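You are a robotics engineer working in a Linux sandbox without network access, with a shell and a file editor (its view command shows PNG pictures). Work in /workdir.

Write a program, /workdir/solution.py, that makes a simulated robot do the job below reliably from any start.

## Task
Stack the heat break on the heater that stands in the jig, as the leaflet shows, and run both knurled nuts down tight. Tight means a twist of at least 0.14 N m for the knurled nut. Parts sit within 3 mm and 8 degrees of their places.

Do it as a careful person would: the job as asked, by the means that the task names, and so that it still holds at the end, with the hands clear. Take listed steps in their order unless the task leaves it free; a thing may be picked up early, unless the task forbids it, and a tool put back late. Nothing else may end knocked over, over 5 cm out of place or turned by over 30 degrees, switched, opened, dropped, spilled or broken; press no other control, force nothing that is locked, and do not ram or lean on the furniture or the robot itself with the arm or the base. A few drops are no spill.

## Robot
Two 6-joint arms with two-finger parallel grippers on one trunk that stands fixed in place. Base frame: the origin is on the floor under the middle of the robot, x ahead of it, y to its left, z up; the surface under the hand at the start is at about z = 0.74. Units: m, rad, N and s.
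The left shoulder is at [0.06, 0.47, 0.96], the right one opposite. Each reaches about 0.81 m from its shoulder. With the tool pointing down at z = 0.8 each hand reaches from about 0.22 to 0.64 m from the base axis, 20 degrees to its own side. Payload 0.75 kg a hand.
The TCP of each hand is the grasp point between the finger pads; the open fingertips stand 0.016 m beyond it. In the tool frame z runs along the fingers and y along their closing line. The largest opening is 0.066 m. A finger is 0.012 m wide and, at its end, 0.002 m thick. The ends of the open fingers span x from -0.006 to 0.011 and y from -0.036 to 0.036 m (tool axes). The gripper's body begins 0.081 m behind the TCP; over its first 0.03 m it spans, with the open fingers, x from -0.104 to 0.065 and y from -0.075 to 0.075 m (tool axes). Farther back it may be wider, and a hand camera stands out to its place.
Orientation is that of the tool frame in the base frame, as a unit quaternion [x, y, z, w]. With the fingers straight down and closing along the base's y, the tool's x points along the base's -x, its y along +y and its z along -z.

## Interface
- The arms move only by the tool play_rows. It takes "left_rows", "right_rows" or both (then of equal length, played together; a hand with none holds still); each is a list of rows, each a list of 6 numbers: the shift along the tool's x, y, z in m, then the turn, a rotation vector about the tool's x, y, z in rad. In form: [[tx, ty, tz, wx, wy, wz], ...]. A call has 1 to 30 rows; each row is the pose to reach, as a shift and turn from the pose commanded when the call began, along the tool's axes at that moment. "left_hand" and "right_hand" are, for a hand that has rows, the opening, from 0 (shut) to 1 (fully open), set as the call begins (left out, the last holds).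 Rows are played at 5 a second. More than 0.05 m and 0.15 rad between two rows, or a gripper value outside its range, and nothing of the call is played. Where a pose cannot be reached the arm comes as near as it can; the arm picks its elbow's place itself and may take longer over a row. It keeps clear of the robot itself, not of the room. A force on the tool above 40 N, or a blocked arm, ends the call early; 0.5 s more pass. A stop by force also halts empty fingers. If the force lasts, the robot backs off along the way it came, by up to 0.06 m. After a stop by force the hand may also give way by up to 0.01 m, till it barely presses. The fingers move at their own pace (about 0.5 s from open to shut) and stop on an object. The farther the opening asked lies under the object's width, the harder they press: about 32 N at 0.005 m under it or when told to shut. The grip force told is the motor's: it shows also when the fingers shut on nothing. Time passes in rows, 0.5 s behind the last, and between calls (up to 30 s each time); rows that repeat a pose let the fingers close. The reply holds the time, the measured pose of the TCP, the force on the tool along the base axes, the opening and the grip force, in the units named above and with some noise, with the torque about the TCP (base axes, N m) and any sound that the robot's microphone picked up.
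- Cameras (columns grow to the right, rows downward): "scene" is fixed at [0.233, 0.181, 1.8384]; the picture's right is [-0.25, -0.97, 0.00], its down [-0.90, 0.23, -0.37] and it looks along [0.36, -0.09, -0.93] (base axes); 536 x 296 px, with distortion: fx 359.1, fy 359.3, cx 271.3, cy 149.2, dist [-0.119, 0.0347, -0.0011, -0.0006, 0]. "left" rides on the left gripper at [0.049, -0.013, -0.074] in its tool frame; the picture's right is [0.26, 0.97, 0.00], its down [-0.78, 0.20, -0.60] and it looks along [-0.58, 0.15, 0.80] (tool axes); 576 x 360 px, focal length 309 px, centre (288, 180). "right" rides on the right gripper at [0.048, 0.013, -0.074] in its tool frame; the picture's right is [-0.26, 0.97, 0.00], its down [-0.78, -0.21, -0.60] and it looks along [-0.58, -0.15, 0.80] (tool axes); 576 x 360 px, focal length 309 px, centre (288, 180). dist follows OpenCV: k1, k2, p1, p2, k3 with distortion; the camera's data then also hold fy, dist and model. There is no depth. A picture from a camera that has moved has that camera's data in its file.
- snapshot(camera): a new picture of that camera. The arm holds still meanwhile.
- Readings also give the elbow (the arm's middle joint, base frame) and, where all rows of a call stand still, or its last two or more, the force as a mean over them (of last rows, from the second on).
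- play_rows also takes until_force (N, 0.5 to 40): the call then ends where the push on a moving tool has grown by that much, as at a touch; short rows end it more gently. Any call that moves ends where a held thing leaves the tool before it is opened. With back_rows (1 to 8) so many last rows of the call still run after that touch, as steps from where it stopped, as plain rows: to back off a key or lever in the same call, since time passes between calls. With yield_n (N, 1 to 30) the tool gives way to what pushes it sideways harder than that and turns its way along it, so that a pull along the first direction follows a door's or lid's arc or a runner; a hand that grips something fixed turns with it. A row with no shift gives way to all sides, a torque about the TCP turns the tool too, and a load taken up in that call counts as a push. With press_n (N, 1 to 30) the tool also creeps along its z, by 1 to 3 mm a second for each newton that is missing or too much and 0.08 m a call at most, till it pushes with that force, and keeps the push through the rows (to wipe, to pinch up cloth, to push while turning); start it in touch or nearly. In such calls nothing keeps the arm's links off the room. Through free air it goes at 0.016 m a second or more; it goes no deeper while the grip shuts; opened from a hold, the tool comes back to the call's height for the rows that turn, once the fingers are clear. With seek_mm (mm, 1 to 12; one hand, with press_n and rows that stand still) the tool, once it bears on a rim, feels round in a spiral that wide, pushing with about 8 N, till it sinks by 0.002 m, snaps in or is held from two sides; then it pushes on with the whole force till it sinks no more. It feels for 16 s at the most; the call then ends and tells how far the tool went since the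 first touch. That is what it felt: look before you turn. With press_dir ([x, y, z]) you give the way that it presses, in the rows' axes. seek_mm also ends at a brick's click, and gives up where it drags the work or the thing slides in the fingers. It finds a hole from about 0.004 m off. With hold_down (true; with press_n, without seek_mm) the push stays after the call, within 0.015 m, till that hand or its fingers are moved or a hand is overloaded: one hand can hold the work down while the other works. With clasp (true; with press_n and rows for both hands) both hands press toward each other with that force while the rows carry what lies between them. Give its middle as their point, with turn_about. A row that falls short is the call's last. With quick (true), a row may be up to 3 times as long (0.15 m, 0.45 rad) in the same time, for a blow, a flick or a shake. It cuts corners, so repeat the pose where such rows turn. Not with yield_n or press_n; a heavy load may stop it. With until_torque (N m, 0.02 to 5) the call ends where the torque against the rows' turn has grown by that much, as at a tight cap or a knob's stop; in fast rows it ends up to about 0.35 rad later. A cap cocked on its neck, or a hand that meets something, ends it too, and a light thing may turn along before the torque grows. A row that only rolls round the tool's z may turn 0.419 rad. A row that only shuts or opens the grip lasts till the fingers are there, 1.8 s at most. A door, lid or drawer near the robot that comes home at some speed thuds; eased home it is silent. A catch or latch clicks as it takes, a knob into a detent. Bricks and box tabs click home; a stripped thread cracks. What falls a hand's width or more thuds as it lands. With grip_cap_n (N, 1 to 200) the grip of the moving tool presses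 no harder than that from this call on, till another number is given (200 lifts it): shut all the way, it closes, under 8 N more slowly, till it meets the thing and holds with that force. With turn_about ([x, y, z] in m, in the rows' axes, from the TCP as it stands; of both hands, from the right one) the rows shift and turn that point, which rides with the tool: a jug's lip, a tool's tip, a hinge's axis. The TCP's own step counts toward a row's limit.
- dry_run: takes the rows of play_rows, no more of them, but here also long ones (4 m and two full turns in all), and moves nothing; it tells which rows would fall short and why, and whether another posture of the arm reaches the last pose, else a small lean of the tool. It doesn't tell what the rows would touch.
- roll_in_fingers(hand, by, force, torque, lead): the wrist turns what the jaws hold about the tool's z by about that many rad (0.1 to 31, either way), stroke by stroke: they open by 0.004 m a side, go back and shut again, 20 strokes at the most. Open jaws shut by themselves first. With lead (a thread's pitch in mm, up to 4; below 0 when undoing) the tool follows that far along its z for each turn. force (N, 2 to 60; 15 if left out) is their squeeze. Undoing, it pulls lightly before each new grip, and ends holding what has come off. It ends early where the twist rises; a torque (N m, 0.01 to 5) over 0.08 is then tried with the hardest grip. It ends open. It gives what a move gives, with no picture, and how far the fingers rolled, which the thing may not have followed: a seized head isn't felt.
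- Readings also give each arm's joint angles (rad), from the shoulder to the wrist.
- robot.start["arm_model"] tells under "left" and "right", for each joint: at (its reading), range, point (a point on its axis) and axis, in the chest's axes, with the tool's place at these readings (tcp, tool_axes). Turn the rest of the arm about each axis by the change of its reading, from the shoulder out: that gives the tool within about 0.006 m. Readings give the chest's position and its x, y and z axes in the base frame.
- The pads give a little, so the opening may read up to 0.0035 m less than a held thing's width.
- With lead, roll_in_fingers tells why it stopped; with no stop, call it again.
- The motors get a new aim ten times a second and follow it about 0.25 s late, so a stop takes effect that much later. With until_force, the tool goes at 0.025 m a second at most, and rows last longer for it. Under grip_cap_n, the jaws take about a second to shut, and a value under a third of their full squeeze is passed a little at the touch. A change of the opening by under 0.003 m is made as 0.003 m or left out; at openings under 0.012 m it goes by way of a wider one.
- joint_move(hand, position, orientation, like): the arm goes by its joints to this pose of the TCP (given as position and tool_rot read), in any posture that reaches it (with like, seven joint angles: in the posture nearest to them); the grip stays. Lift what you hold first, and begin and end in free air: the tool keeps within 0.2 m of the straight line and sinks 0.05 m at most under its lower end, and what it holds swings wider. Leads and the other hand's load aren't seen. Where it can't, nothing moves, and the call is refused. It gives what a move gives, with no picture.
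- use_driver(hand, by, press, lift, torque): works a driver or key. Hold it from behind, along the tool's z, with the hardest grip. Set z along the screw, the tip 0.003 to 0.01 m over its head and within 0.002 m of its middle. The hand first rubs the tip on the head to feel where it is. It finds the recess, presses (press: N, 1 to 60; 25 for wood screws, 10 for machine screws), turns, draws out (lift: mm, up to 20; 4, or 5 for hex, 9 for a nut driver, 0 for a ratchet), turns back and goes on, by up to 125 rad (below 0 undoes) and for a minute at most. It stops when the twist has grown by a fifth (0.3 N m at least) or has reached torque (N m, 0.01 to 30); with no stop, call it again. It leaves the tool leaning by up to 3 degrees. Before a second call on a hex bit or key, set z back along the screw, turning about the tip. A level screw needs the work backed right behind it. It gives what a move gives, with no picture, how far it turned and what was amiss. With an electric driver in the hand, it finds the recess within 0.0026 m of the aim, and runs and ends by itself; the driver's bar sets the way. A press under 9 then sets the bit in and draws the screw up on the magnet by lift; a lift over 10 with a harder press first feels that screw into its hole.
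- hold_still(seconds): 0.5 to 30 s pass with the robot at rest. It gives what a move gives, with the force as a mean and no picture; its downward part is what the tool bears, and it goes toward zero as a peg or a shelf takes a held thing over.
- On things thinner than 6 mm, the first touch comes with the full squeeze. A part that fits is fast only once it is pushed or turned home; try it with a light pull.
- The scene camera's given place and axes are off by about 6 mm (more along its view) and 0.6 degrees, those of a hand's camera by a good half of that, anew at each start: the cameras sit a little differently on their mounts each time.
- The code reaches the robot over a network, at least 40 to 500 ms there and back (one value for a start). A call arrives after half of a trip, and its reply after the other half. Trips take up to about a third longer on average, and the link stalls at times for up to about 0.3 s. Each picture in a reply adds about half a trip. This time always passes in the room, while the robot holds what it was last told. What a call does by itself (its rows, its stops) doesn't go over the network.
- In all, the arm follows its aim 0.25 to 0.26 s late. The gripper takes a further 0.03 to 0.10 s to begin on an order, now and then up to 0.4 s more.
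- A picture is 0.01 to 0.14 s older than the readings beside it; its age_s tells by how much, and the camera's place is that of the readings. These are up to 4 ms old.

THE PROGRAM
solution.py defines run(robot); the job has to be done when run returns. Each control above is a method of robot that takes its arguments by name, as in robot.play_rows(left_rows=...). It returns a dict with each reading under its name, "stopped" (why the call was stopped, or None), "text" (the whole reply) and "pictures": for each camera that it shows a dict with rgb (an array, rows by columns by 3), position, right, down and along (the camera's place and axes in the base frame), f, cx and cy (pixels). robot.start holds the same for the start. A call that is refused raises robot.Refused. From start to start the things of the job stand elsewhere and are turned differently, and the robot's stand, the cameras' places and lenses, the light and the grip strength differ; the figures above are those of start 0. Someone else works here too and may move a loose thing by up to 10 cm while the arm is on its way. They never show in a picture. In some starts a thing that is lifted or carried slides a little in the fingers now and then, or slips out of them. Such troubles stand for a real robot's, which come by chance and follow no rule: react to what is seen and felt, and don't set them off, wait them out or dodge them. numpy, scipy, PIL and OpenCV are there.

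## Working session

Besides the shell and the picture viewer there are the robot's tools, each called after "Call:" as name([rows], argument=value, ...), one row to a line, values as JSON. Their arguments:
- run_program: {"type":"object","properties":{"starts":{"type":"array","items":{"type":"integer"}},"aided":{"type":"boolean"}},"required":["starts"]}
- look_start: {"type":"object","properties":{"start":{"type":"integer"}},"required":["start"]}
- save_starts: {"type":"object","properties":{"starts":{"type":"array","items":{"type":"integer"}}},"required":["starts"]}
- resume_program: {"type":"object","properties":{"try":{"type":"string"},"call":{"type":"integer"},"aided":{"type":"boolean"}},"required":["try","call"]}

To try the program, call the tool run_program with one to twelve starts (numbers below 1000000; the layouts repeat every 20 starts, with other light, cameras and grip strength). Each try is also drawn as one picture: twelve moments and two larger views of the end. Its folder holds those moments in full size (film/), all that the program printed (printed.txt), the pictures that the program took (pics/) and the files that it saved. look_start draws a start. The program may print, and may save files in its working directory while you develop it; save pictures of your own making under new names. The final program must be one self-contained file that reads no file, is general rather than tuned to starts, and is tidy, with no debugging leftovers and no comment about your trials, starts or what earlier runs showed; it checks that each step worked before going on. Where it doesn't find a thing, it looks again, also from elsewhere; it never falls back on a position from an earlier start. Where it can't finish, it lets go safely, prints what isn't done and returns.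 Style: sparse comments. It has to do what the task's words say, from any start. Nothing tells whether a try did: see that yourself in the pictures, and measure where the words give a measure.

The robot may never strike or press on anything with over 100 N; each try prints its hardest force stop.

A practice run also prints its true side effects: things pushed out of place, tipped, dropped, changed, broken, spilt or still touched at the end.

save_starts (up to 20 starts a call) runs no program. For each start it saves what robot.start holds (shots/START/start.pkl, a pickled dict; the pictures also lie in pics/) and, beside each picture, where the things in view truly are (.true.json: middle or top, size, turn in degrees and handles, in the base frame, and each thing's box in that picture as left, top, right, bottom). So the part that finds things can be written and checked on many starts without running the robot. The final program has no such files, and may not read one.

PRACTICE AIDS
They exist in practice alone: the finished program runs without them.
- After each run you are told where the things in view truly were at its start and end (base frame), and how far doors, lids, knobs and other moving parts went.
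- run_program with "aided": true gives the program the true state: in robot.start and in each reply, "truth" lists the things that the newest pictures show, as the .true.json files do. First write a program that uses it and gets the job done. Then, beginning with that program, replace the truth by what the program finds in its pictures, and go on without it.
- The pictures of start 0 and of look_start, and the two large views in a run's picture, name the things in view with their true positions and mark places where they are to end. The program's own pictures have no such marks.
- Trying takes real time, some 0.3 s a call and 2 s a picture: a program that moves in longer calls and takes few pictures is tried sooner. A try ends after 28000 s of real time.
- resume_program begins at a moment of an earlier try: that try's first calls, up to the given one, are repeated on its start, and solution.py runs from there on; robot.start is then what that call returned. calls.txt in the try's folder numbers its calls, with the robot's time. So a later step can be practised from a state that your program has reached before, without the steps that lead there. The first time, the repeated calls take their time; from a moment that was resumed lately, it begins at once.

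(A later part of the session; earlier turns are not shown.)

View /workdir/runs/002_start1/pics/000_scene.png

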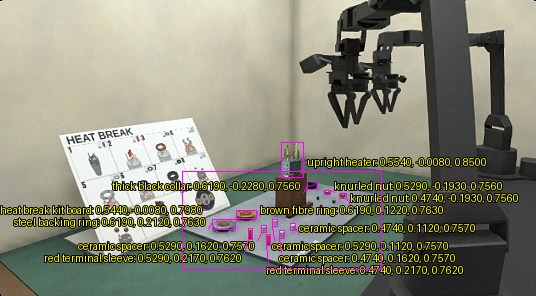

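```bash
cd /workdir && cat shots/5/pics/000_scene.true.json; echo;  python3 -c "
import json,pickle,numpy as np
for s in range(20):
    T=[]
    for c in ['scene','left','right']:
        for t in json.load(open(f'shots/{s}/pics/000_{c}.true.json'))['things']:
            t.pop('box',None)
            if t not in T: T.append(t)
    d=pickle.load(open(f'shots/{s}/start.pkl','rb'))
    print(s,d['left_position'],d['right_position'], d['pictures']['scene']['position'],d['pictures']['scene']['f'],d['pictures']['left']['f'],d['pictures']['right']['f'])
    b=[t for t in T if 'heater' in t['name']]
    if not b: 
        print([t['name'] for t in T]);continue
    b=b[0]
    print('  ',b['centre'],b['yaw'],b['size'],b['foot_top_z'])
    a=np.radians(b['yaw']+90);R=np.array([[np.cos(a),np.sin(a)],[-np.sin(a),np.cos(a)]])
    if s>4: print('   ',' '.join('%s(%d,%d,%d)'%(t['name'].split()[0][:3]+t['name'].split()[-1][:1],*np.round(R@(np.array(t['centre'][:2])-b['centre'][:2])*1000),t['yaw']-b['yaw']) for t in T))
"
```

```text
{"time_s": 0.0, "things": [{"name": "brown fibre ring", "centre": [0.619, 0.122, 0.763], "size": [0.057, 0.057, 0.002], "yaw": -90.0, "tilt": 0, "foot_top_z": [0.762, 0.764], "box": [292, 168, 307, 177]}, {"name": "steel backing ring", "centre": [0.619, 0.212, 0.763], "size": [0.057, 0.057, 0.002], "yaw": -90.0, "tilt": 0, "foot_top_z": [0.762, 0.764], "box": [270, 161, 288, 168]}, {"name": "black fibre ring", "centre": [0.619, -0.138, 0.763], "size": [0.057, 0.057, 0.002], "yaw": -90.0, "tilt": 0, "foot_top_z": [0.762, 0.764], "box": [368, 196, 389, 207]}, {"name": "thick black collar", "centre": [0.619, -0.228, 0.756], "size": [0.057, 0.057, 0.012], "yaw": -90.0, "tilt": 0, "foot_top_z": [0.75, 0.762], "box": [399, 207, 422, 224]}, {"name": "ceramic spacer",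 "centre": [0.529, 0.112, 0.757], "size": [0.012, 0.012, 0.014], "yaw": -90.0, "tilt": 0, "foot_top_z": [0.75, 0.764], "box": [284, 183, 288, 189]}, {"name": "ceramic spacer", "centre": [0.529, 0.162, 0.757], "size": [0.012, 0.012, 0.014], "yaw": -90.0, "tilt": 0, "foot_top_z": [0.75, 0.764], "box": [270, 178, 275, 184]}, {"name": "ceramic spacer", "centre": [0.474, 0.112, 0.757], "size": [0.012, 0.012, 0.014], "yaw": -90.0, "tilt": 0, "foot_top_z": [0.75, 0.764], "box": [271, 190, 276, 196]}, {"name": "ceramic spacer", "centre": [0.474, 0.162, 0.757], "size": [0.012, 0.012, 0.014], "yaw": -90.0, "tilt": 0, "foot_top_z": [0.75, 0.764], "box": [258, 184, 263, 190]}, {"name": "red terminal sleeve", "centre": [0.529, 0.217, 0.762], "size": [0.01, 0.01, 0.025], "yaw": -90.0, "tilt": 0, "foot_top_z": [0.75, 0.775], "box": [257, 169, 261, 178]}, {"name": "wide washer", "centre": [0.529, -0.128, 0.763], "size": [0.016, 0.016, 0.002], "yaw": -90.0, "tilt": 0, "foot_top_z": [0.762, 0.764]}, {"name": "red terminal sleeve", "centre": [0.474, 0.217, 0.762], "size": [0.01, 0.01, 0.025], "yaw": -90.0, "tilt": 0, "foot_top_z": [0.75, 0.775], "box": [245, 175, 248, 184]}, {"name": "wide washer", "centre": [0.474, -0.128, 0.763], "size": [0.016, 0.016, 0.002], "yaw": -90.0, "tilt": 0, "foot_top_z": [0.762, 0.764]}, {"name": "knurled nut", "centre": [0.529, -0.193, 0.756], "size": [0.02, 0.02, 0.013], "yaw": -90.0, "tilt": 0, "foot_top_z": [0.75, 0.763], "box": [379, 221, 387, 229]}, {"name": "knurled nut", "centre": [0.474, -0.193, 0.756], "size": [0.02, 0.02, 0.013], "yaw": -90.0, "tilt": 0, "foot_top_z": [0.75, 0.763], "box": [368, 232, 378, 240]}, {"name": "small die", "centre": [0.439, 0.769, 0.754], "size": [0.034, 0.034, 0.028], "yaw": -90.0, "tilt": 0, "foot_top_z": [0.74, 0.768],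 "box": [135, 136, 144, 146]}, {"name": "bolt tub", "centre": [0.524, 0.694, 0.755], "size": [0.04, 0.04, 0.031], "yaw": -90.0, "tilt": 0, "foot_top_z": [0.74, 0.771], "box": [163, 134, 173, 144]}]}
0 [0.2754, 0.0886, 1.0883] [0.3015, -0.1845, 1.0719] [0.233  0.181  1.8384] 359.1 309.4 309.4
   [0.554, -0.008, 0.85] -90.0 [0.066, 0.062, 0.192] [0.754, 0.946]
1 [0.3303, 0.1282, 1.0425] [0.3571, -0.2164, 1.0425] [0.0345 0.8512 1.1283] 359.1 309.4 309.4
   [0.554, -0.008, 0.85] -90.0 [0.066, 0.062, 0.192] [0.754, 0.946]
2 [0.3306, 0.1252, 1.0424] [0.3549, -0.2204, 1.0434] [0.4046 0.89   1.3263] 323.3 309.4 309.4
   [0.554, -0.008, 0.85] -90.0 [0.066, 0.062, 0.192] [0.754, 0.946]
3 [0.2793, 0.0783, 1.0878] [0.3209, -0.1467, 1.0426] [-0.0596  0.7383  1.2071] 359.1 309.4 309.4
   [0.554, -0.008, 0.85] -90.0 [0.066, 0.062, 0.192] [0.754, 0.946]
4 [0.3321, 0.1236, 1.0425] [0.2666, -0.1135, 1.1069] [0.2281 0.0875 1.8437] 359.1 309.4 309.4
   [0.554, -0.008, 0.85] -90.0 [0.066, 0.062, 0.192] [0.754, 0.946]
5 [0.3484, 0.6899, 1.0321] [0.3192, -0.1514, 1.0636] [-0.1923 -0.456   1.2631] 359.1 309.4 309.4
['brown fibre ring', 'steel backing ring', 'black fibre ring', 'thick black collar', 'ceramic spacer', 'ceramic spacer', 'ceramic spacer', 'ceramic spacer', 'red terminal sleeve', 'wide washer', 'red terminal sleeve', 'wide washer', 'knurled nut', 'knurled nut', 'small die', 'bolt tub']
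6 [0.2765, 0.0875, 1.0897] [0.2938, -0.1975, 1.12] [0.3412 0.9592 1.2914] 329.0 309.4 309.4
   [0.554, -0.008, 0.85] -90.0 [0.066, 0.062, 0.192] [0.754, 0.946]
    bror(65,130,0) ster(65,220,0) blar(65,-130,0) thic(65,-220,0) cers(-25,120,0) cers(-25,170,0) cers(-80,120,0) cers(-80,170,0) reds(-25,225,0) widw(-25,-120,0) reds(-80,225,0) widw(-80,-120,0) knun(-25,-185,0) knun(-80,-185,0) uprh(0,0,0) heab(-10,0,0)
7 [0.3295, 0.1283, 1.0425] [0.3653, -0.2029, 1.0434] [-0.0484  0.7307  1.2743] 359.1 309.4 309.4
   [0.554, -0.008, 0.85] -90.0 [0.066, 0.062, 0.192] [0.754, 0.946]
    bror(65,130,0) ster(65,220,0) blar(65,-130,0) thic(65,-220,0) cers(-25,120,0) cers(-25,170,0) cers(-80,120,0) cers(-80,170,0) reds(-25,225,0) widw(-25,-120,0) reds(-80,225,0) widw(-80,-120,0) knun(-25,-185,0) knun(-80,-185,0) uprh(0,0,0) heab(-10,0,0)
8 [0.3489, 0.6899, 1.0335] [0.3507, -0.2273, 1.0439] [ 0.2283 -0.0111  1.9067] 359.1 309.4 309.4
   [0.554, -0.008, 0.85] -90.0 [0.066, 0.062, 0.192] [0.754, 0.946]
    bror(65,130,0) ster(65,220,0) blar(65,-130,0) thic(65,-220,0) widw(-25,-120,0) knun(-25,-185,0) knun(-80,-185,0) smad(-115,777,0) bolt(-30,702,0) medd(-30,777,0) uprh(0,0,0) lard(60,777,0) heab(-10,0,0)
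9 [0.2814, 0.0683, 1.0419] [0.2658, -0.1142, 1.0864] [0.0012 0.7895 1.1817] 359.1 309.4 309.4
   [0.554, -0.008, 0.85] -90.0 [0.066, 0.062, 0.192] [0.754, 0.946]
    bror(65,130,0) ster(65,220,0) blar(65,-130,0) thic(65,-220,0) cers(-25,120,0) cers(-25,170,0) cers(-80,120,0) cers(-80,170,0) reds(-25,225,0) widw(-25,-120,0) reds(-80,225,0) widw(-80,-120,0) knun(-25,-185,0) knun(-80,-185,0) uprh(0,0,0) heab(-10,0,0)
10 [0.3253, 0.1385, 1.0432] [0.3483, -0.2308, 1.0757] [0.0066 0.7874 1.1509] 359.1 309.4 309.4
   [0.554, -0.008, 0.85] -90.0 [0.066, 0.062, 0.192] [0.754, 0.946]
    bror(65,130,0) ster(65,220,0) blar(65,-130,0) thic(65,-220,0) cers(-25,120,0) cers(-25,170,0) cers(-80,120,0) cers(-80,170,0) reds(-25,225,0) widw(-25,-120,0) reds(-80,225,0) widw(-80,-120,0) knun(-25,-185,0) knun(-80,-185,0) uprh(0,0,0) heab(-10,0,0)
11 [0.2687, 0.1093, 1.0646] [0.2968, -0.1933, 1.0969] [0.1963 0.2718 1.8013] 359.1 309.4 309.4
   [0.554, -0.008, 0.85] -90.0 [0.066, 0.062, 0.192] [0.754, 0.946]
    bror(65,130,0) ster(65,220,0) blar(65,-130,0) thic(65,-220,0) cers(-25,120,0) cers(-25,170,0) cers(-80,120,0) cers(-80,170,0) reds(-25,225,0) widw(-25,-120,0) reds(-80,225,0) widw(-80,-120,0) knun(-25,-185,0) knun(-80,-185,0) uprh(0,0,0) heab(-10,0,0)
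12 [0.3333, 0.1178, 1.0425] [0.3159, -0.1585, 1.069] [-0.3359  0.8925  1.4347] 359.1 309.4 309.4
   [0.554, -0.008, 0.85] -90.0 [0.066, 0.062, 0.192] [0.754, 0.946]
    bror(65,130,0) ster(65,220,0) blar(65,-130,0) thic(65,-220,0) cers(-25,120,0) cers(-25,170,0) cers(-80,120,0) cers(-80,170,0) reds(-25,225,0) widw(-25,-120,0) reds(-80,225,0) widw(-80,-120,0) knun(-25,-185,0) knun(-80,-185,0) uprh(0,0,0) heab(-10,0,0)
13 [0.2708, 0.1033, 1.0884] [0.3832, -0.2628, 1.0438] [0.1368 0.8517 1.3416] 359.1 309.4 309.4
   [0.554, -0.008, 0.85] -90.0 [0.066, 0.062, 0.192] [0.754, 0.946]
    bror(65,130,0) ster(65,220,0) blar(65,-130,0) thic(65,-220,0) cers(-25,120,0) cers(-25,170,0) cers(-80,120,0) cers(-80,170,0) reds(-25,225,0) reds(-80,225,0) widw(-80,-120,0) knun(-25,-185,0) knun(-80,-185,0) uprh(0,0,0) heab(-10,0,0)
14 [0.3483, 0.6906, 1.0335] [0.3473, -0.2314, 1.0436] [-0.1006  1.0069  1.1149] 359.1 309.4 309.4
   [0.554, -0.008, 0.85] -90.0 [0.066, 0.062, 0.192] [0.754, 0.946]
    bror(65,130,0) ster(65,220,0) blar(65,-130,0) thic(65,-220,0) cers(-80,120,0) reds(-25,225,0) reds(-80,225,0) knun(-25,-185,0) knun(-80,-185,0) smad(-115,777,0) bolt(-30,702,0) medd(-30,777,0) uprh(0,0,0) lard(60,777,0) heab(-10,0,0)
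15 [0.2819, 0.0657, 1.0424] [0.3108, -0.1689, 1.0921] [0.2874 0.1544 1.8432] 359.1 309.4 309.4
   [0.554, -0.008, 0.85] -90.0 [0.066, 0.062, 0.192] [0.754, 0.946]
    bror(65,130,0) ster(65,220,0) blar(65,-130,0) thic(65,-220,0) cers(-25,120,0) cers(-25,170,0) cers(-80,120,0) cers(-80,170,0) reds(-25,225,0) widw(-25,-120,0) reds(-80,225,0) widw(-80,-120,0) knun(-25,-185,0) knun(-80,-185,0) uprh(0,0,0) heab(-10,0,0)
16 [0.3488, 0.6901, 1.0344] [0.3029, -0.1831, 1.1123] [ 0.1787 -0.3654  1.7169] 353.0 309.4 309.4
   [0.554, -0.008, 0.85] -90.0 [0.066, 0.062, 0.192] [0.754, 0.946]
    bror(65,130,0) ster(65,220,0) blar(65,-130,0) thic(65,-220,0) cers(-80,120,0) cers(-80,170,0) widw(-25,-120,0) widw(-80,-120,0) knun(-25,-185,0) knun(-80,-185,0) smad(-115,777,0) bolt(-30,702,0) medd(-30,777,0) lard(60,777,0) uprh(0,0,0)
17 [0.34, 0.0958, 1.0417] [0.3468, -0.2325, 1.083] [0.0101 0.804  1.2806] 359.1 309.4 309.4
   [0.554, -0.008, 0.85] -90.0 [0.066, 0.062, 0.192] [0.754, 0.946]
    bror(65,130,0) ster(65,220,0) blar(65,-130,0) thic(65,-220,0) cers(-25,120,0) cers(-25,170,0) cers(-80,120,0) cers(-80,170,0) reds(-25,225,0) reds(-80,225,0) widw(-80,-120,0) knun(-25,-185,0) knun(-80,-185,0) uprh(0,0,0) heab(-10,0,0)
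18 [0.2797, 0.0747, 1.0924] [0.3147, -0.1613, 1.0435] [0.2334 0.2549 1.824 ] 359.1 309.4 309.4
   [0.554, -0.008, 0.85] -90.0 [0.066, 0.062, 0.192] [0.754, 0.946]
    bror(65,130,0) ster(65,220,0) blar(65,-130,0) thic(65,-220,0) cers(-25,120,0) cers(-25,170,0) cers(-80,120,0) cers(-80,170,0) reds(-25,225,0) widw(-25,-120,0) reds(-80,225,0) widw(-80,-120,0) knun(-25,-185,0) knun(-80,-185,0) uprh(0,0,0) heab(-10,0,0)
19 [0.3364, 0.1092, 1.0419] [0.3193, -0.1514, 1.0429] [0.2163 1.233  1.3753] 359.1 309.4 309.4
   [0.554, -0.008, 0.85] -90.0 [0.066, 0.062, 0.192] [0.754, 0.946]
    bror(65,130,0) ster(65,220,0) blar(65,-130,0) thic(65,-220,0) cers(-25,120,0) cers(-25,170,0) cers(-80,120,0) cers(-80,170,0) reds(-25,225,0) widw(-25,-120,0) reds(-80,225,0) widw(-80,-120,0) knun(-25,-185,0) knun(-80,-185,0) uprh(0,0,0) heab(-10,0,0)
```

```bash
cd /workdir && mkdir -p dev && cat > dev/tri.py <<'E'
import pickle,numpy as np,cv2
def ray(c,u,v):
    K=np.array([[c['f'],0,c['cx']],[0,c.get('fy',c['f']),c['cy']],[0,0,1]])
    x,y=cv2.undistortPoints(np.array([[[u,v]]],float),K,np.array(c.get('dist',[0]*5),float))[0,0]
    d=x*c['right']+y*c['down']+c['along'];return c['position'],d/np.linalg.norm(d)
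def tri(rs):
    A=sum(np.eye(3)-np.outer(d,d) for o,d in rs);b=sum((np.eye(3)-np.outer(d,d))@o for o,d in rs);return np.linalg.solve(A,b)
C=lambda s:pickle.load(open(f'shots/{s}/start.pkl','rb'))['pictures']['scene']
a,b=C(0),C(1)
for p,q in [((145,163),(647-536,260)),((268,133),(767-536,208)),((108,82),(596-536,134)),((252,49),(728-536,118))]:
    print(tri([ray(a,*p),ray(b,*q)]))
E
python3 dev/tri.py
```

```text
[0.71181979 0.48825886 0.74937946]
[0.72453227 0.07526326 0.74285045]
[0.86524844 0.49484397 1.00871568]
[0.87304611 0.08295317 1.00713739]
```

```bash
cd /workdir && cat > dev/base0.py <<'E'
import numpy as np, cv2, pickle, time
from scipy.spatial.transform import Rotation as Rot
np.set_printoptions(precision=4, suppress=True, linewidth=200)
DOWN = np.diag([-1.0, 1.0, -1.0])
def rv(v): return Rot.from_rotvec(v).as_matrix()
def vr(R): return Rot.from_matrix(R).as_rotvec()
def rz(a): return rv([0, 0, a])
def ry(a): return rv([0, a, 0])
LOG = []
def keep(tag, r):
    LOG.append((tag, r)); return r
def dump():
    pickle.dump(LOG, open('log.pkl', 'wb'))
class Arm:
    def __init__(s, robot, side):
        s.robot, s.side = robot, side
        s.read(robot.start)
        s.cp, s.cR = s.p.copy(), s.R.copy()
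    def read(s, r):
        s.last = r
        s.p = np.array(r[s.side + '_position']); s.R = Rot.from_quat(r[s.side + '_tool_rot']).as_matrix()
        s.q = np.array(r[s.side + '_joint angles']); s.F = np.array(r[s.side + '_ft_force']); s.gap = r[s.side + '_finger_gap']
    def go(s, p=None, R=None, step=0.03, turn=0.12, hold=0, grip=None, tag='go', **kw):
        p = s.cp if p is None else np.array(p, float); R = s.cR if R is None else R
        while True:
            d = s.cR.T @ (p - s.cp); w = vr(s.cR.T @ R)
            n = max(1, int(np.ceil(max(np.linalg.norm(d) / step, np.linalg.norm(w) / turn))))
            m = min(n, 30 - hold)
            rows = [list(map(float, np.r_[d, w] * (i + 1) / n)) for i in range(m)]
            rows += [rows[-1]] * hold
            a = {s.side + '_rows': rows}
            if grip is not None: a[s.side + '_hand'] = grip
            r = s.robot.play_rows(**a, **kw)
            s.cp = s.cp + s.cR @ np.array(rows[-1][:3]); s.cR = s.cR @ rv(rows[-1][3:])
            s.read(r); r['cmd'] = (s.side, s.cp.copy(), s.cR.copy()); keep(tag, r)
            if m == n or r['stopped']: return r
    def snap(s, tag='snap'):
        r = s.robot.snapshot(camera=s.side); r['cmd'] = (s.side, s.cp.copy(), s.cR.copy())
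        keep(tag, r); return r
    def show(s, t=''):
        print(t, s.side, 't', s.last['time_s'], 'cmd', s.cp, 'err', (s.p - s.cp) * 1000, 'rot', np.degrees(vr(s.R @ s.cR.T)).round(2), 'F', s.F, 'q', s.q, s.last['stopped'])
E
cat > dev/e1.py <<'E'
def run(robot):
    L = Arm(robot, 'left')
    print(robot.start.keys())
    r = L.go([0.40, 0.35, 1.08]); L.show(); print(r['text']); print(r.keys())
    R1 = rz(np.radians(-170)) @ DOWN
    R2 = rz(np.radians(170)) @ DOWN
    for R in (R1, R2):
        print(robot.dry_run(left_rows=[[0,0,0]+list(vr(L.cR.T@R))])['text'])
    n = np.array([-0.866, 0, 0.5]); up = np.array([0.5, 0, 0.866])
    sg = -1
    L.go(R=rz(sg*0.3)@DOWN); L.show()
    q7 = L.q[6]
    L.go(R=DOWN); L.show()
    if q7 > L.q[6]: sg = 1
    L.go(R=rz(sg*1.5)@DOWN); L.show()
    L.go(R=rz(sg*np.pi)@DOWN); L.show()
    R = ry(np.radians(-85)) @ rz(np.pi) @ DOWN
    L.go([0.6, 0.35, 1.05], R); L.show()
    r = L.snap(); print(r['text'], r.keys())
    for t in (0.215, 0.13, 0.05):
        ys = [0.435, 0.335, 0.235, 0.135]
        if t == 0.13: ys = ys[::-1]
        for y in ys:
            c = np.array([0.72, y, 0.745]) + up * t
            Rr = rz(-0.2) @ ry(np.radians(-85 if t>0.2 else -70 if t > 0.1 else -55)) @ rz(np.pi) @ DOWN
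            al = Rr @ np.array([-0.58, 0.15, 0.8])
            L.go(c - al * 0.065, Rr); L.show(); L.snap()
    dump()
E
cat dev/base0.py dev/e1.py > solution.py
```

```text
(no output)
```

Call:
run_program(starts=[4], aided=true)

```text
start 4: the program ran to its end; ended at 41 s after 33 calls; force stops 0; side effects: none; picture: runs/003_start4/film.png
truly, at the start (base frame, m): brown fibre ring middle [0.619, 0.122, 0.763], turned -90.0 degrees; steel backing ring middle [0.619, 0.212, 0.763], turned -90.0 degrees; black fibre ring middle [0.619, -0.138, 0.763], turned -90.0 degrees; thick black collar middle [0.619, -0.228, 0.756], turned -90.0 degrees; ceramic spacer middle [0.529, 0.112, 0.757], turned -90.0 degrees; ceramic spacer middle [0.529, 0.162, 0.757], turned -90.0 degrees; ceramic spacer middle [0.474, 0.112, 0.757], turned -90.0 degrees; ceramic spacer middle [0.474, 0.162, 0.757], turned -90.0 degrees; red terminal sleeve middle [0.529, 0.217, 0.762], turned -90.0 degrees; wide washer middle [0.529, -0.128, 0.763], turned -90.0 degrees; red terminal sleeve middle [0.474, 0.217, 0.762], turned -90.0 degrees; wide washer middle [0.474, -0.128, 0.763], turned -90.0 degrees; knurled nut middle [0.529, -0.193, 0.756], turned -90.0 degrees; knurled nut middle [0.474, -0.193, 0.756], turned -90.0 degrees; upright heater middle [0.554, -0.008, 0.85], turned -90.0 degrees; heat break kit board middle [0.544, -0.008, 0.798], turned -90.0 degrees
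truly, at the end (base frame, m): brown fibre ring middle [0.619, 0.122, 0.763], turned -90.0 degrees; steel backing ring middle [0.619, 0.212, 0.763], turned -90.0 degrees; black fibre ring middle [0.619, -0.138, 0.763], turned -90.0 degrees; thick black collar middle [0.619, -0.228, 0.756], turned -90.0 degrees; ceramic spacer middle [0.474, 0.112, 0.757], turned -90.0 degrees; ceramic spacer middle [0.474, 0.162, 0.757], turned -90.0 degrees; wide washer middle [0.529, -0.128, 0.763], turned -90.0 degrees; red terminal sleeve middle [0.474, 0.217, 0.762], turned -90.0 degrees; wide washer middle [0.474, -0.128, 0.763], turned -90.0 degrees; knurled nut middle [0.529, -0.193, 0.756], turned -90.0 degrees; knurled nut middle [0.474, -0.193, 0.756], turned -90.0 degrees; upright heater middle [0.554, -0.008, 0.85], turned -90.0 degrees; heat break kit board middle [0.544, -0.008, 0.798], turned -90.0 degrees; heat break kit leaflet middle [0.829, 0.26, 0.873], turned -92.0 degrees
  1.501  0.012  1.635 -1.162] None
 left t 12.7 cmd [0.4  0.35 1.08] err [ 0.4 -1.3 -3.3] rot [-0.69  0.57  0.34] F [ 4.3 -2.2  1.1] q [ 0.335  0.012  0.     1.503  0.014  1.634 -2.801] None
 left t 16.1 cmd [0.6  0.35 1.05] err [-1.6 -2.8 -2.1] rot [-0.99  0.91 -0.28] F [-2.5  0.3  1.5] q [ 0.344  0.195  0.     1.995 -2.522  0.606 -0.478] None
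taken dict_keys(['stopped', 'text', 'taken', 'truth', 'pictures', 'cmd'])
 left t 18.4 cmd [0.7819 0.4542 0.9733] err [-93.3878 -56.9944  33.9214] rot [-0.77  0.84  6.79] F [-5.3 -0.2  0.2] q [ 0.131  0.471  0.     1.716 -3.046  0.518 -0.065] None
 left t 20.4 cmd [0.7819 0.3542 0.9733] err [-82.7878 -54.1944  36.0214] rot [-0.52  0.98  6.7 ] F [-5.8  1.9  1.4] q [ 0.333  0.559  0.     1.55  -2.599  0.496 -0.452] None
 left t 22.5 cmd [0.7819 0.2542 0.9733] err [-69.0878 -52.9944  35.7214] rot [-0.28  0.96  6.61] F [-6.3  2.9  0.4] q [ 0.506  0.723  0.     1.244 -2.136  0.499 -0.892] None
 left t 24.6 cmd [0.7819 0.1542 0.9733] err [-55.4878 -53.2944  34.5214] rot [0.03 0.76 6.59] F [-8.1  6.1  0.7] q [ 0.646  1.03   0.     0.658 -1.571  0.559 -1.508] None
 left t 26.4 cmd [0.7517 0.1517 0.9108] err [-52.9842 -55.0018  21.0085] rot [0.28 1.1  6.82] F [ 6.8 -5.3 -4. ] q [ 0.67   1.004  0.     0.792 -1.243  0.579 -1.724] None
 left t 28.4 cmd [0.7517 0.2517 0.9108] err [-66.2842 -59.6018  23.0085] rot [0.04 1.29 6.78] F [ 4.8 -3.2 -3.5] q [ 0.538  0.735  0.     1.309 -1.712  0.428 -1.237] None
 left t 30.5 cmd [0.7517 0.3517 0.9108] err [-78.1842 -59.8018  26.5085] rot [-0.16  1.47  6.91] F [ 6.6 -3.4 -2.5] q [ 0.363  0.567  0.     1.609 -2.257  0.34  -0.745] None
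 left t 32.5 cmd [0.7517 0.4517 0.9108] err [-89.3842 -59.7018  26.3085] rot [-0.58  1.44  6.89] F [ 5.5 -1.2 -1.6] q [ 0.148  0.473  0.     1.785 -2.955  0.319 -0.141] None
 left t 34.4 cmd [0.7264 0.4487 0.849 ] err [-88.783  -60.2222  40.692 ] rot [-1.    0.02  6.68] F [-0.7  1.1  0.9] q [ 0.159  0.48   0.     1.796 -2.637  0.112 -0.445] None
 left t 36.5 cmd [0.7264 0.3487 0.849 ] err [-81.283  -60.0222  36.592 ] rot [-0.63  0.6   6.32] F [-3.8  0.4  2.5] q [ 0.374  0.574  0.     1.632 -1.566  0.223 -1.4  ] None
 left t 38.5 cmd [0.7264 0.2487 0.849 ] err [-68.383  -59.6222  37.592 ] rot [-0.33  0.57  6.48] F [-5.3  2.7  1.8] q [ 0.548  0.735  0.     1.321 -1.126  0.41  -1.763] None
 left t 40.6 cmd [0.7264 0.1487 0.849 ] err [-54.583  -57.0222  37.592 ] rot [-0.18  0.56  6.69] F [-7.1  5.3  0.9] q [ 0.681  1.012  0.     0.778 -0.829  0.667 -2.056] None
```

```bash
cd /workdir && ls runs/003_start4 runs/003_start4/pics | head -70; head -c 5000 runs/003_start4/printed.txt; cat runs/003_start4/calls.txt | cut -c1-200 | head -14; python3 -c "
import pickle
L=pickle.load(open('runs/003_start4/log.pkl','rb'))
print(L[7][1]['text']); print(L[6][1]['taken'], {k:v for k,v in L[6][1]['pictures']['left'].items() if k!='rgb'})
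"
```

```text
runs/003_start4:
calls.txt
film
film.png
log.pkl
pics
printed.txt
solution.py

runs/003_start4/pics:
000_left.json
000_left.png
000_right.json
000_right.png
000_scene.json
000_scene.png
011_left.json
011_left.png
014_left.json
014_left.png
016_left.json
016_left.png
018_left.json
018_left.png
021_left.json
021_left.png
023_left.json
023_left.png
025_left.json
025_left.png
028_left.json
028_left.png
030_left.json
030_left.png
032_left.json
032_left.png
035_left.json
035_left.png
037_left.json
037_left.png
039_left.json
039_left.png
dict_keys(['stopped', 'text', 'time_s', 'left_position', 'left_tool_rot', 'left_ft_force', 'left_torque', 'left_finger_gap', 'left_grip_force', 'left_joint angles', 'left_elbow', 'right_position', 'right_tool_rot', 'right_ft_force', 'right_torque', 'right_finger_gap', 'right_grip_force', 'right_joint angles', 'right_elbow', 'chest position', 'chest axes', 'truth', 'pictures', 'arm_model'])
 left t 2.3 cmd [0.4  0.35 1.08] err [-0.1 -2.8 -5.2] rot [-0.46  0.8   0.12] F [ 2.4 -0.4  0.1] q [0.347 0.028 0.    1.489 0.    1.656 0.346] None
time_s: 2.3
left_position: [0.3999, 0.3472, 1.0748]
left_tool_rot: [0.0, 1.0, 0.005, -0.014]
left_ft_force: [2.4, -0.4, 0.1]
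left_torque: [-0.05, -0.09, 0.05]
left_finger_gap: 0.0659
left_grip_force: 0.0
left_joint angles: [0.347, 0.028, 0.0, 1.489, 0.0, 1.656, 0.346]
left_elbow: [0.1239, 0.447, 1.2579]
right_position: [0.2664, -0.1138, 1.1069]
right_tool_rot: [-0.002, 1.0, -0.009, -0.006]
right_ft_force: [-0.9, -1.4, 0.2]
right_torque: [0.1, -0.02, -0.04]
right_finger_gap: 0.0659
right_grip_force: 0.1
right_joint angles: [1.045, 0.22, 0.0, 1.127, 0.002, 1.817, 1.042]
right_elbow: [0.122, -0.3631, 1.2403]
left joints allow a turn about the tool's z of: [3.316, -2.618]
chest position: [-0.0002, -0.0001, 0.96]
chest axes: [[1.0, 0.0, 0.0], [0.0, 1.0, 0.0], [0.0, 0.0, 1.0]]
dict_keys(['stopped', 'text', 'time_s', 'left_position', 'left_tool_rot', 'left_ft_force', 'left_torque', 'left_finger_gap', 'left_grip_force', 'left_joint angles', 'left_elbow', 'right_position', 'right_tool_rot', 'right_ft_force', 'right_torque', 'right_finger_gap', 'right_grip_force', 'right_joint angles', 'right_elbow', "left joints allow a turn about the tool's z of", 'chest position', 'chest axes', 'truth', 'pictures', 'cmd'])
every row is in reach
left hand would fall short: row 1 (row 1: joint 6 at its end (1 is at the shoulder); short by 0.001 m and 0.244 rad; another posture of the arm reaches the last pose)
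 left t 4.3 cmd [0.4  0.35 1.08] err [ 0.4 -2.7 -3.7] rot [-0.59  0.67  0.05] F [ 5.2 -1.5  1.1] q [0.339 0.016 0.    1.499 0.014 1.635 0.04 ] None
 left t 5.7 cmd [0.4  0.35 1.08] err [ 0.4 -2.1 -3.5] rot [-0.69  0.46 -0.92] F [ 4.1 -1.5  0.6] q [0.337 0.012 0.    1.501 0.014 1.634 0.321] None
 left t 9.1 cmd [0.4  0.35 1.08] err [ 0.4 -1.2 -3.5] rot [-0.51  0.63  0.16] F [ 2.  -0.8  0.2] q [ 0.335  0.012  0.     1.501  0.012  1.635 -1.162] None
 left t 12.7 cmd [0.4  0.35 1.08] err [ 0.4 -1.3 -3.3] rot [-0.69  0.57  0.34] F [ 4.3 -2.2  1.1] q [ 0.335  0.012  0.     1.503  0.014  1.634 -2.801] None
 left t 16.1 cmd [0.6  0.35 1.05] err [-1.6 -2.8 -2.1] rot [-0.99  0.91 -0.28] F [-2.5  0.3  1.5] q [ 0.344  0.195  0.     1.995 -2.522  0.606 -0.478] None
taken dict_keys(['stopped', 'text', 'taken', 'truth', 'pictures', 'cmd'])
 left t 18.4 cmd [0.7819 0.4542 0.9733] err [-93.3878 -56.9944  33.9214] rot [-0.77  0.84  6.79] F [-5.3 -0.2  0.2] q [ 0.131  0.471  0.     1.716 -3.046  0.518 -0.065] None
 left t 20.4 cmd [0.7819 0.3542 0.9733] err [-82.7878 -54.1944  36.0214] rot [-0.52  0.98  6.7 ] F [-5.8  1.9  1.4] q [ 0.333  0.559  0.     1.55  -2.599  0.496 -0.452] None
 left t 22.5 cmd [0.7819 0.2542 0.9733] err [-69.0878 -52.9944  35.7214] rot [-0.28  0.96  6.61] F [-6.3  2.9  0.4] q [ 0.506  0.723  0.     1.244 -2.136  0.499 -0.892] None
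 left t 24.6 cmd [0.7819 0.1542 0.9733] err [-55.4878 -53.2944  34.5214] rot [0.03 0.76 6.59] F [-8.1  6.1  0.7] q [ 0.646  1.03   0.     0.658 -1.571  0.559 -1.508] None
 left t 26.4 cmd [0.7517 0.1517 0.9108] err [-52.9842 -55.0018  21.0085] rot [0.28 1.1  6.82] F [ 6.8 -5.3 -4. ] q [ 0.67   1.004  0.     0.792 -1.243  0.579 -1.724] None
 left t 28.4 cmd [0.7517 0.2517 0.9108] err [-66.2842 -59.6018  23.0085] rot [0.04 1.29 6.78] F [ 4.8 -3.2 -3.5] q [ 0.538  0.735  0.     1.309 -1.712  0.428 -1.237] None
 left t 30.5 cmd [0.7517 0.3517 0.9108] err [-78.1842 -59.8018  26.5085] rot [-0.16  1.47  6.91] F [ 6.6 -3.4 -2.5] q [ 0.363  0.567  0.     1.609 -2.257  0.34  -0.745] None
 left t 32.5 cmd [0.7517 0.4517 0.9108] err [-89.3842 -59.7018  26.3085] rot [-0.58  1.44  6.89] F [ 5.5 -1.2 -1.6] q [ 0.148  0.473  0.     1.785 -2.955  0.319 -0.141] None
 left t 34.4 cmd [0.7264 0.4487 0.849 ] err [-88.783  -60.2222  40.692 ] rot [-1.    0.02  6.68] F [-0.7  1.1  0.9] q [ 0.159  0.48   0.     1.796 -2.637  0.112 -0.445] None
 left t 36.5 cmd [0.7264 0.3487 0.849 ] err [-81.283  -60.0222  36.592 ] rot [-0.63  0.6   6.32] F [-3.8  0.4  2.5] q [ 0.374  0.574  0.     1.632 -1.566  0.223 -1.4  ] None
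 left t 38.5 cmd [0.7264 0.2487 0.849 ] err [-68.383  -59.6222  37.592 ] rot [-0.33  0.57  6.48] F [-5.3  2.7  1.8] q [ 0.548  0.735  0.     1.321 -1.126  0.41  -1.763] None
 left t 40.6 cmd [0.7264 0.1487 0.849 ] err [-54.583  -57.0222  37.592 ] rot [-0.18  0.56  6.69] F [-7.1  5.3  0.9] q [ 0.681  1.012  0.     0.778 -0.829  0.667 -2.056] None
1 2.3 s play_rows
2 2.6 s dry_run
3 2.9 s dry_run
4 4.3 s play_rows
5 5.7 s play_rows
6 9.1 s play_rows
7 12.7 s play_rows
8 16.1 s play_rows
9 16.4 s snapshot
10 18.4 s play_rows
11 18.7 s snapshot
12 20.4 s play_rows
13 20.8 s snapshot
14 22.5 s play_rows
time_s: 18.4
left_position: [0.6885, 0.3972, 1.0072]
left_tool_rot: [0.741, -0.025, 0.67, 0.033]
left_ft_force: [-5.3, -0.2, 0.2]
left_torque: [0.0, -0.07, 0.02]
left_finger_gap: 0.0659
left_grip_force: 0.1
left_joint angles: [0.131, 0.471, 0.0, 1.716, -3.046, 0.518, -0.065]
left_elbow: [0.248, 0.4449, 1.2]
left hand out of reach, approached as far as the arm can: row 5 (row 5: joint 4 at its end (1 is at the shoulder); short by 0.029 m and 0.035 rad)
right_position: [0.2664, -0.1138, 1.1069]
right_tool_rot: [-0.002, 1.0, -0.009, -0.006]
right_ft_force: [-1.0, -1.6, -0.4]
right_torque: [0.06, -0.07, -0.04]
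right_finger_gap: 0.0659
right_grip_force: 0.1
right_joint angles: [1.045, 0.22, 0.0, 1.127, 0.002, 1.817, 1.042]
right_elbow: [0.122, -0.3631, 1.2403]
left joints allow a turn about the tool's z of: [2.967, -3.142]
chest position: [-0.0002, -0.0001, 0.96]
chest axes: [[1.0, 0.0, 0.0], [0.0, 1.0, 0.0], [0.0, 0.0, 1.0]]
 {'position': array([0.5296, 0.3618, 1.1034]), 'right': array([ 0.0185, -0.9636,  0.2668]), 'down': array([-0.6723, -0.2095, -0.7101]), 'along': array([ 0.7401, -0.1662, -0.6516]), 'f': 309.4, 'cx': 288.0, 'cy': 180.0, 'age_s': 0.022}
```

View /workdir/runs/003_start4/film.png

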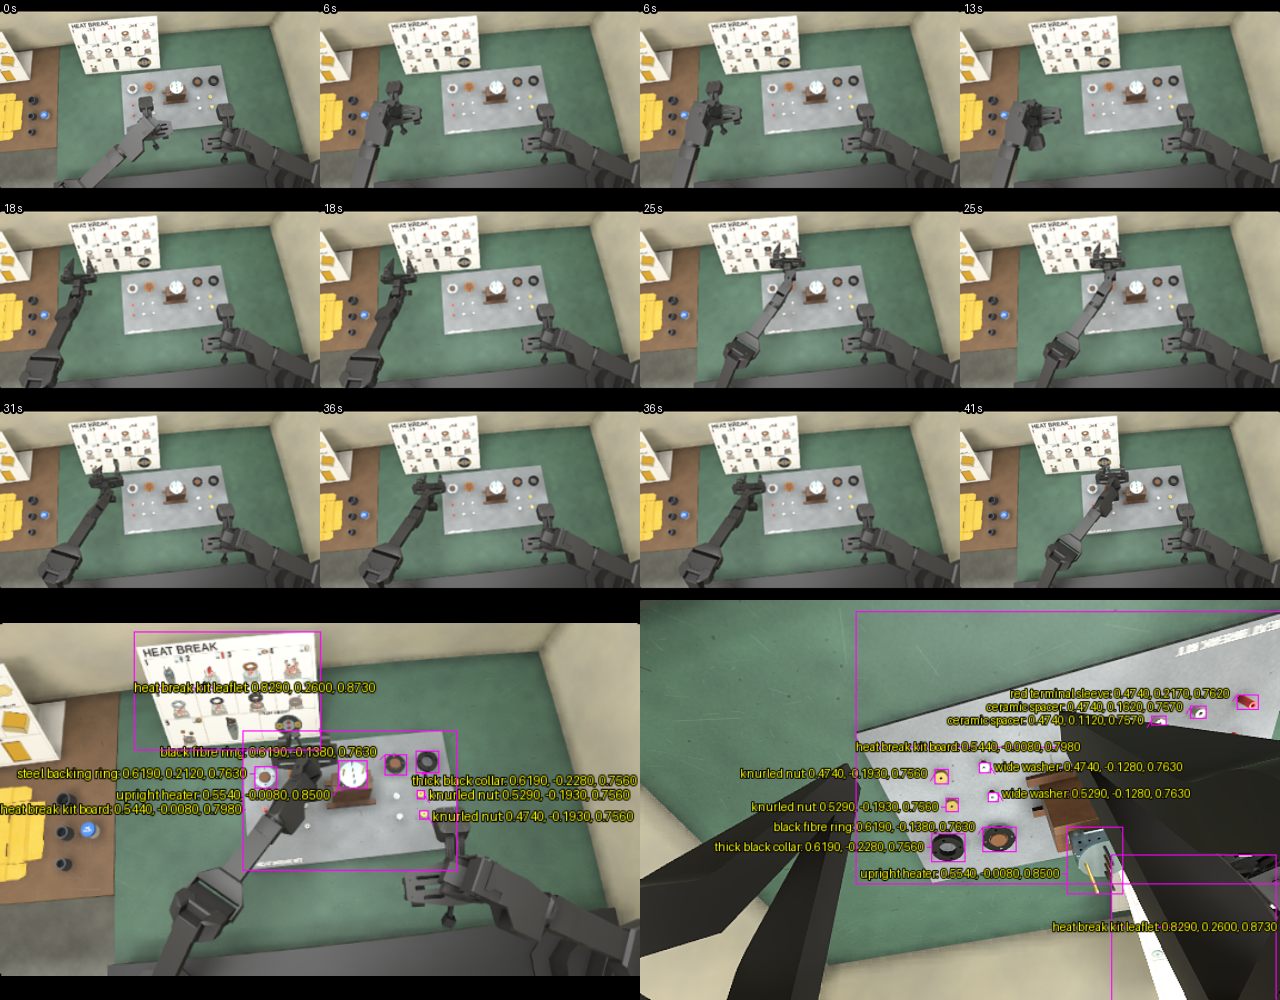

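```bash
cd /workdir && cat > dev/mont.py <<'E'
import sys,cv2,numpy as np,os
def mont(ims,cols,out,scale=1):
    ims=[cv2.resize(i,None,fx=scale,fy=scale,interpolation=cv2.INTER_CUBIC) if scale!=1 else i for i in ims]
    h=max(i.shape[0] for i in ims);w=max(i.shape[1] for i in ims)
    rows=(len(ims)+cols-1)//cols
    M=np.zeros((h*rows,w*cols,3),np.uint8)
    for k,i in enumerate(ims): M[k//cols*h:k//cols*h+i.shape[0],k%cols*w:k%cols*w+i.shape[1]]=i
    cv2.imwrite(out,M)
if __name__=='__main__':
    out,cols,scale=sys.argv[1],int(sys.argv[2]),float(sys.argv[3])
    ims=[]
    for f in sys.argv[4:]:
        i=cv2.imread(f);cv2.putText(i,os.path.basename(f)[:-4],(3,12),0,0.4,(0,255,255),1);ims.append(i)
    mont(ims,cols,out,scale)
E
P=runs/003_start4/pics; python3 dev/mont.py pics/m1.png 2 1.6 $P/014_left.png $P/016_left.png $P/018_left.png $P/023_left.png $P/025_left.png $P/028_left.png;  python3 dev/mont.py pics/m2.png 2 1.6 $P/030_left.png $P/032_left.png $P/035_left.png $P/037_left.png
```

```text
(no output)
```

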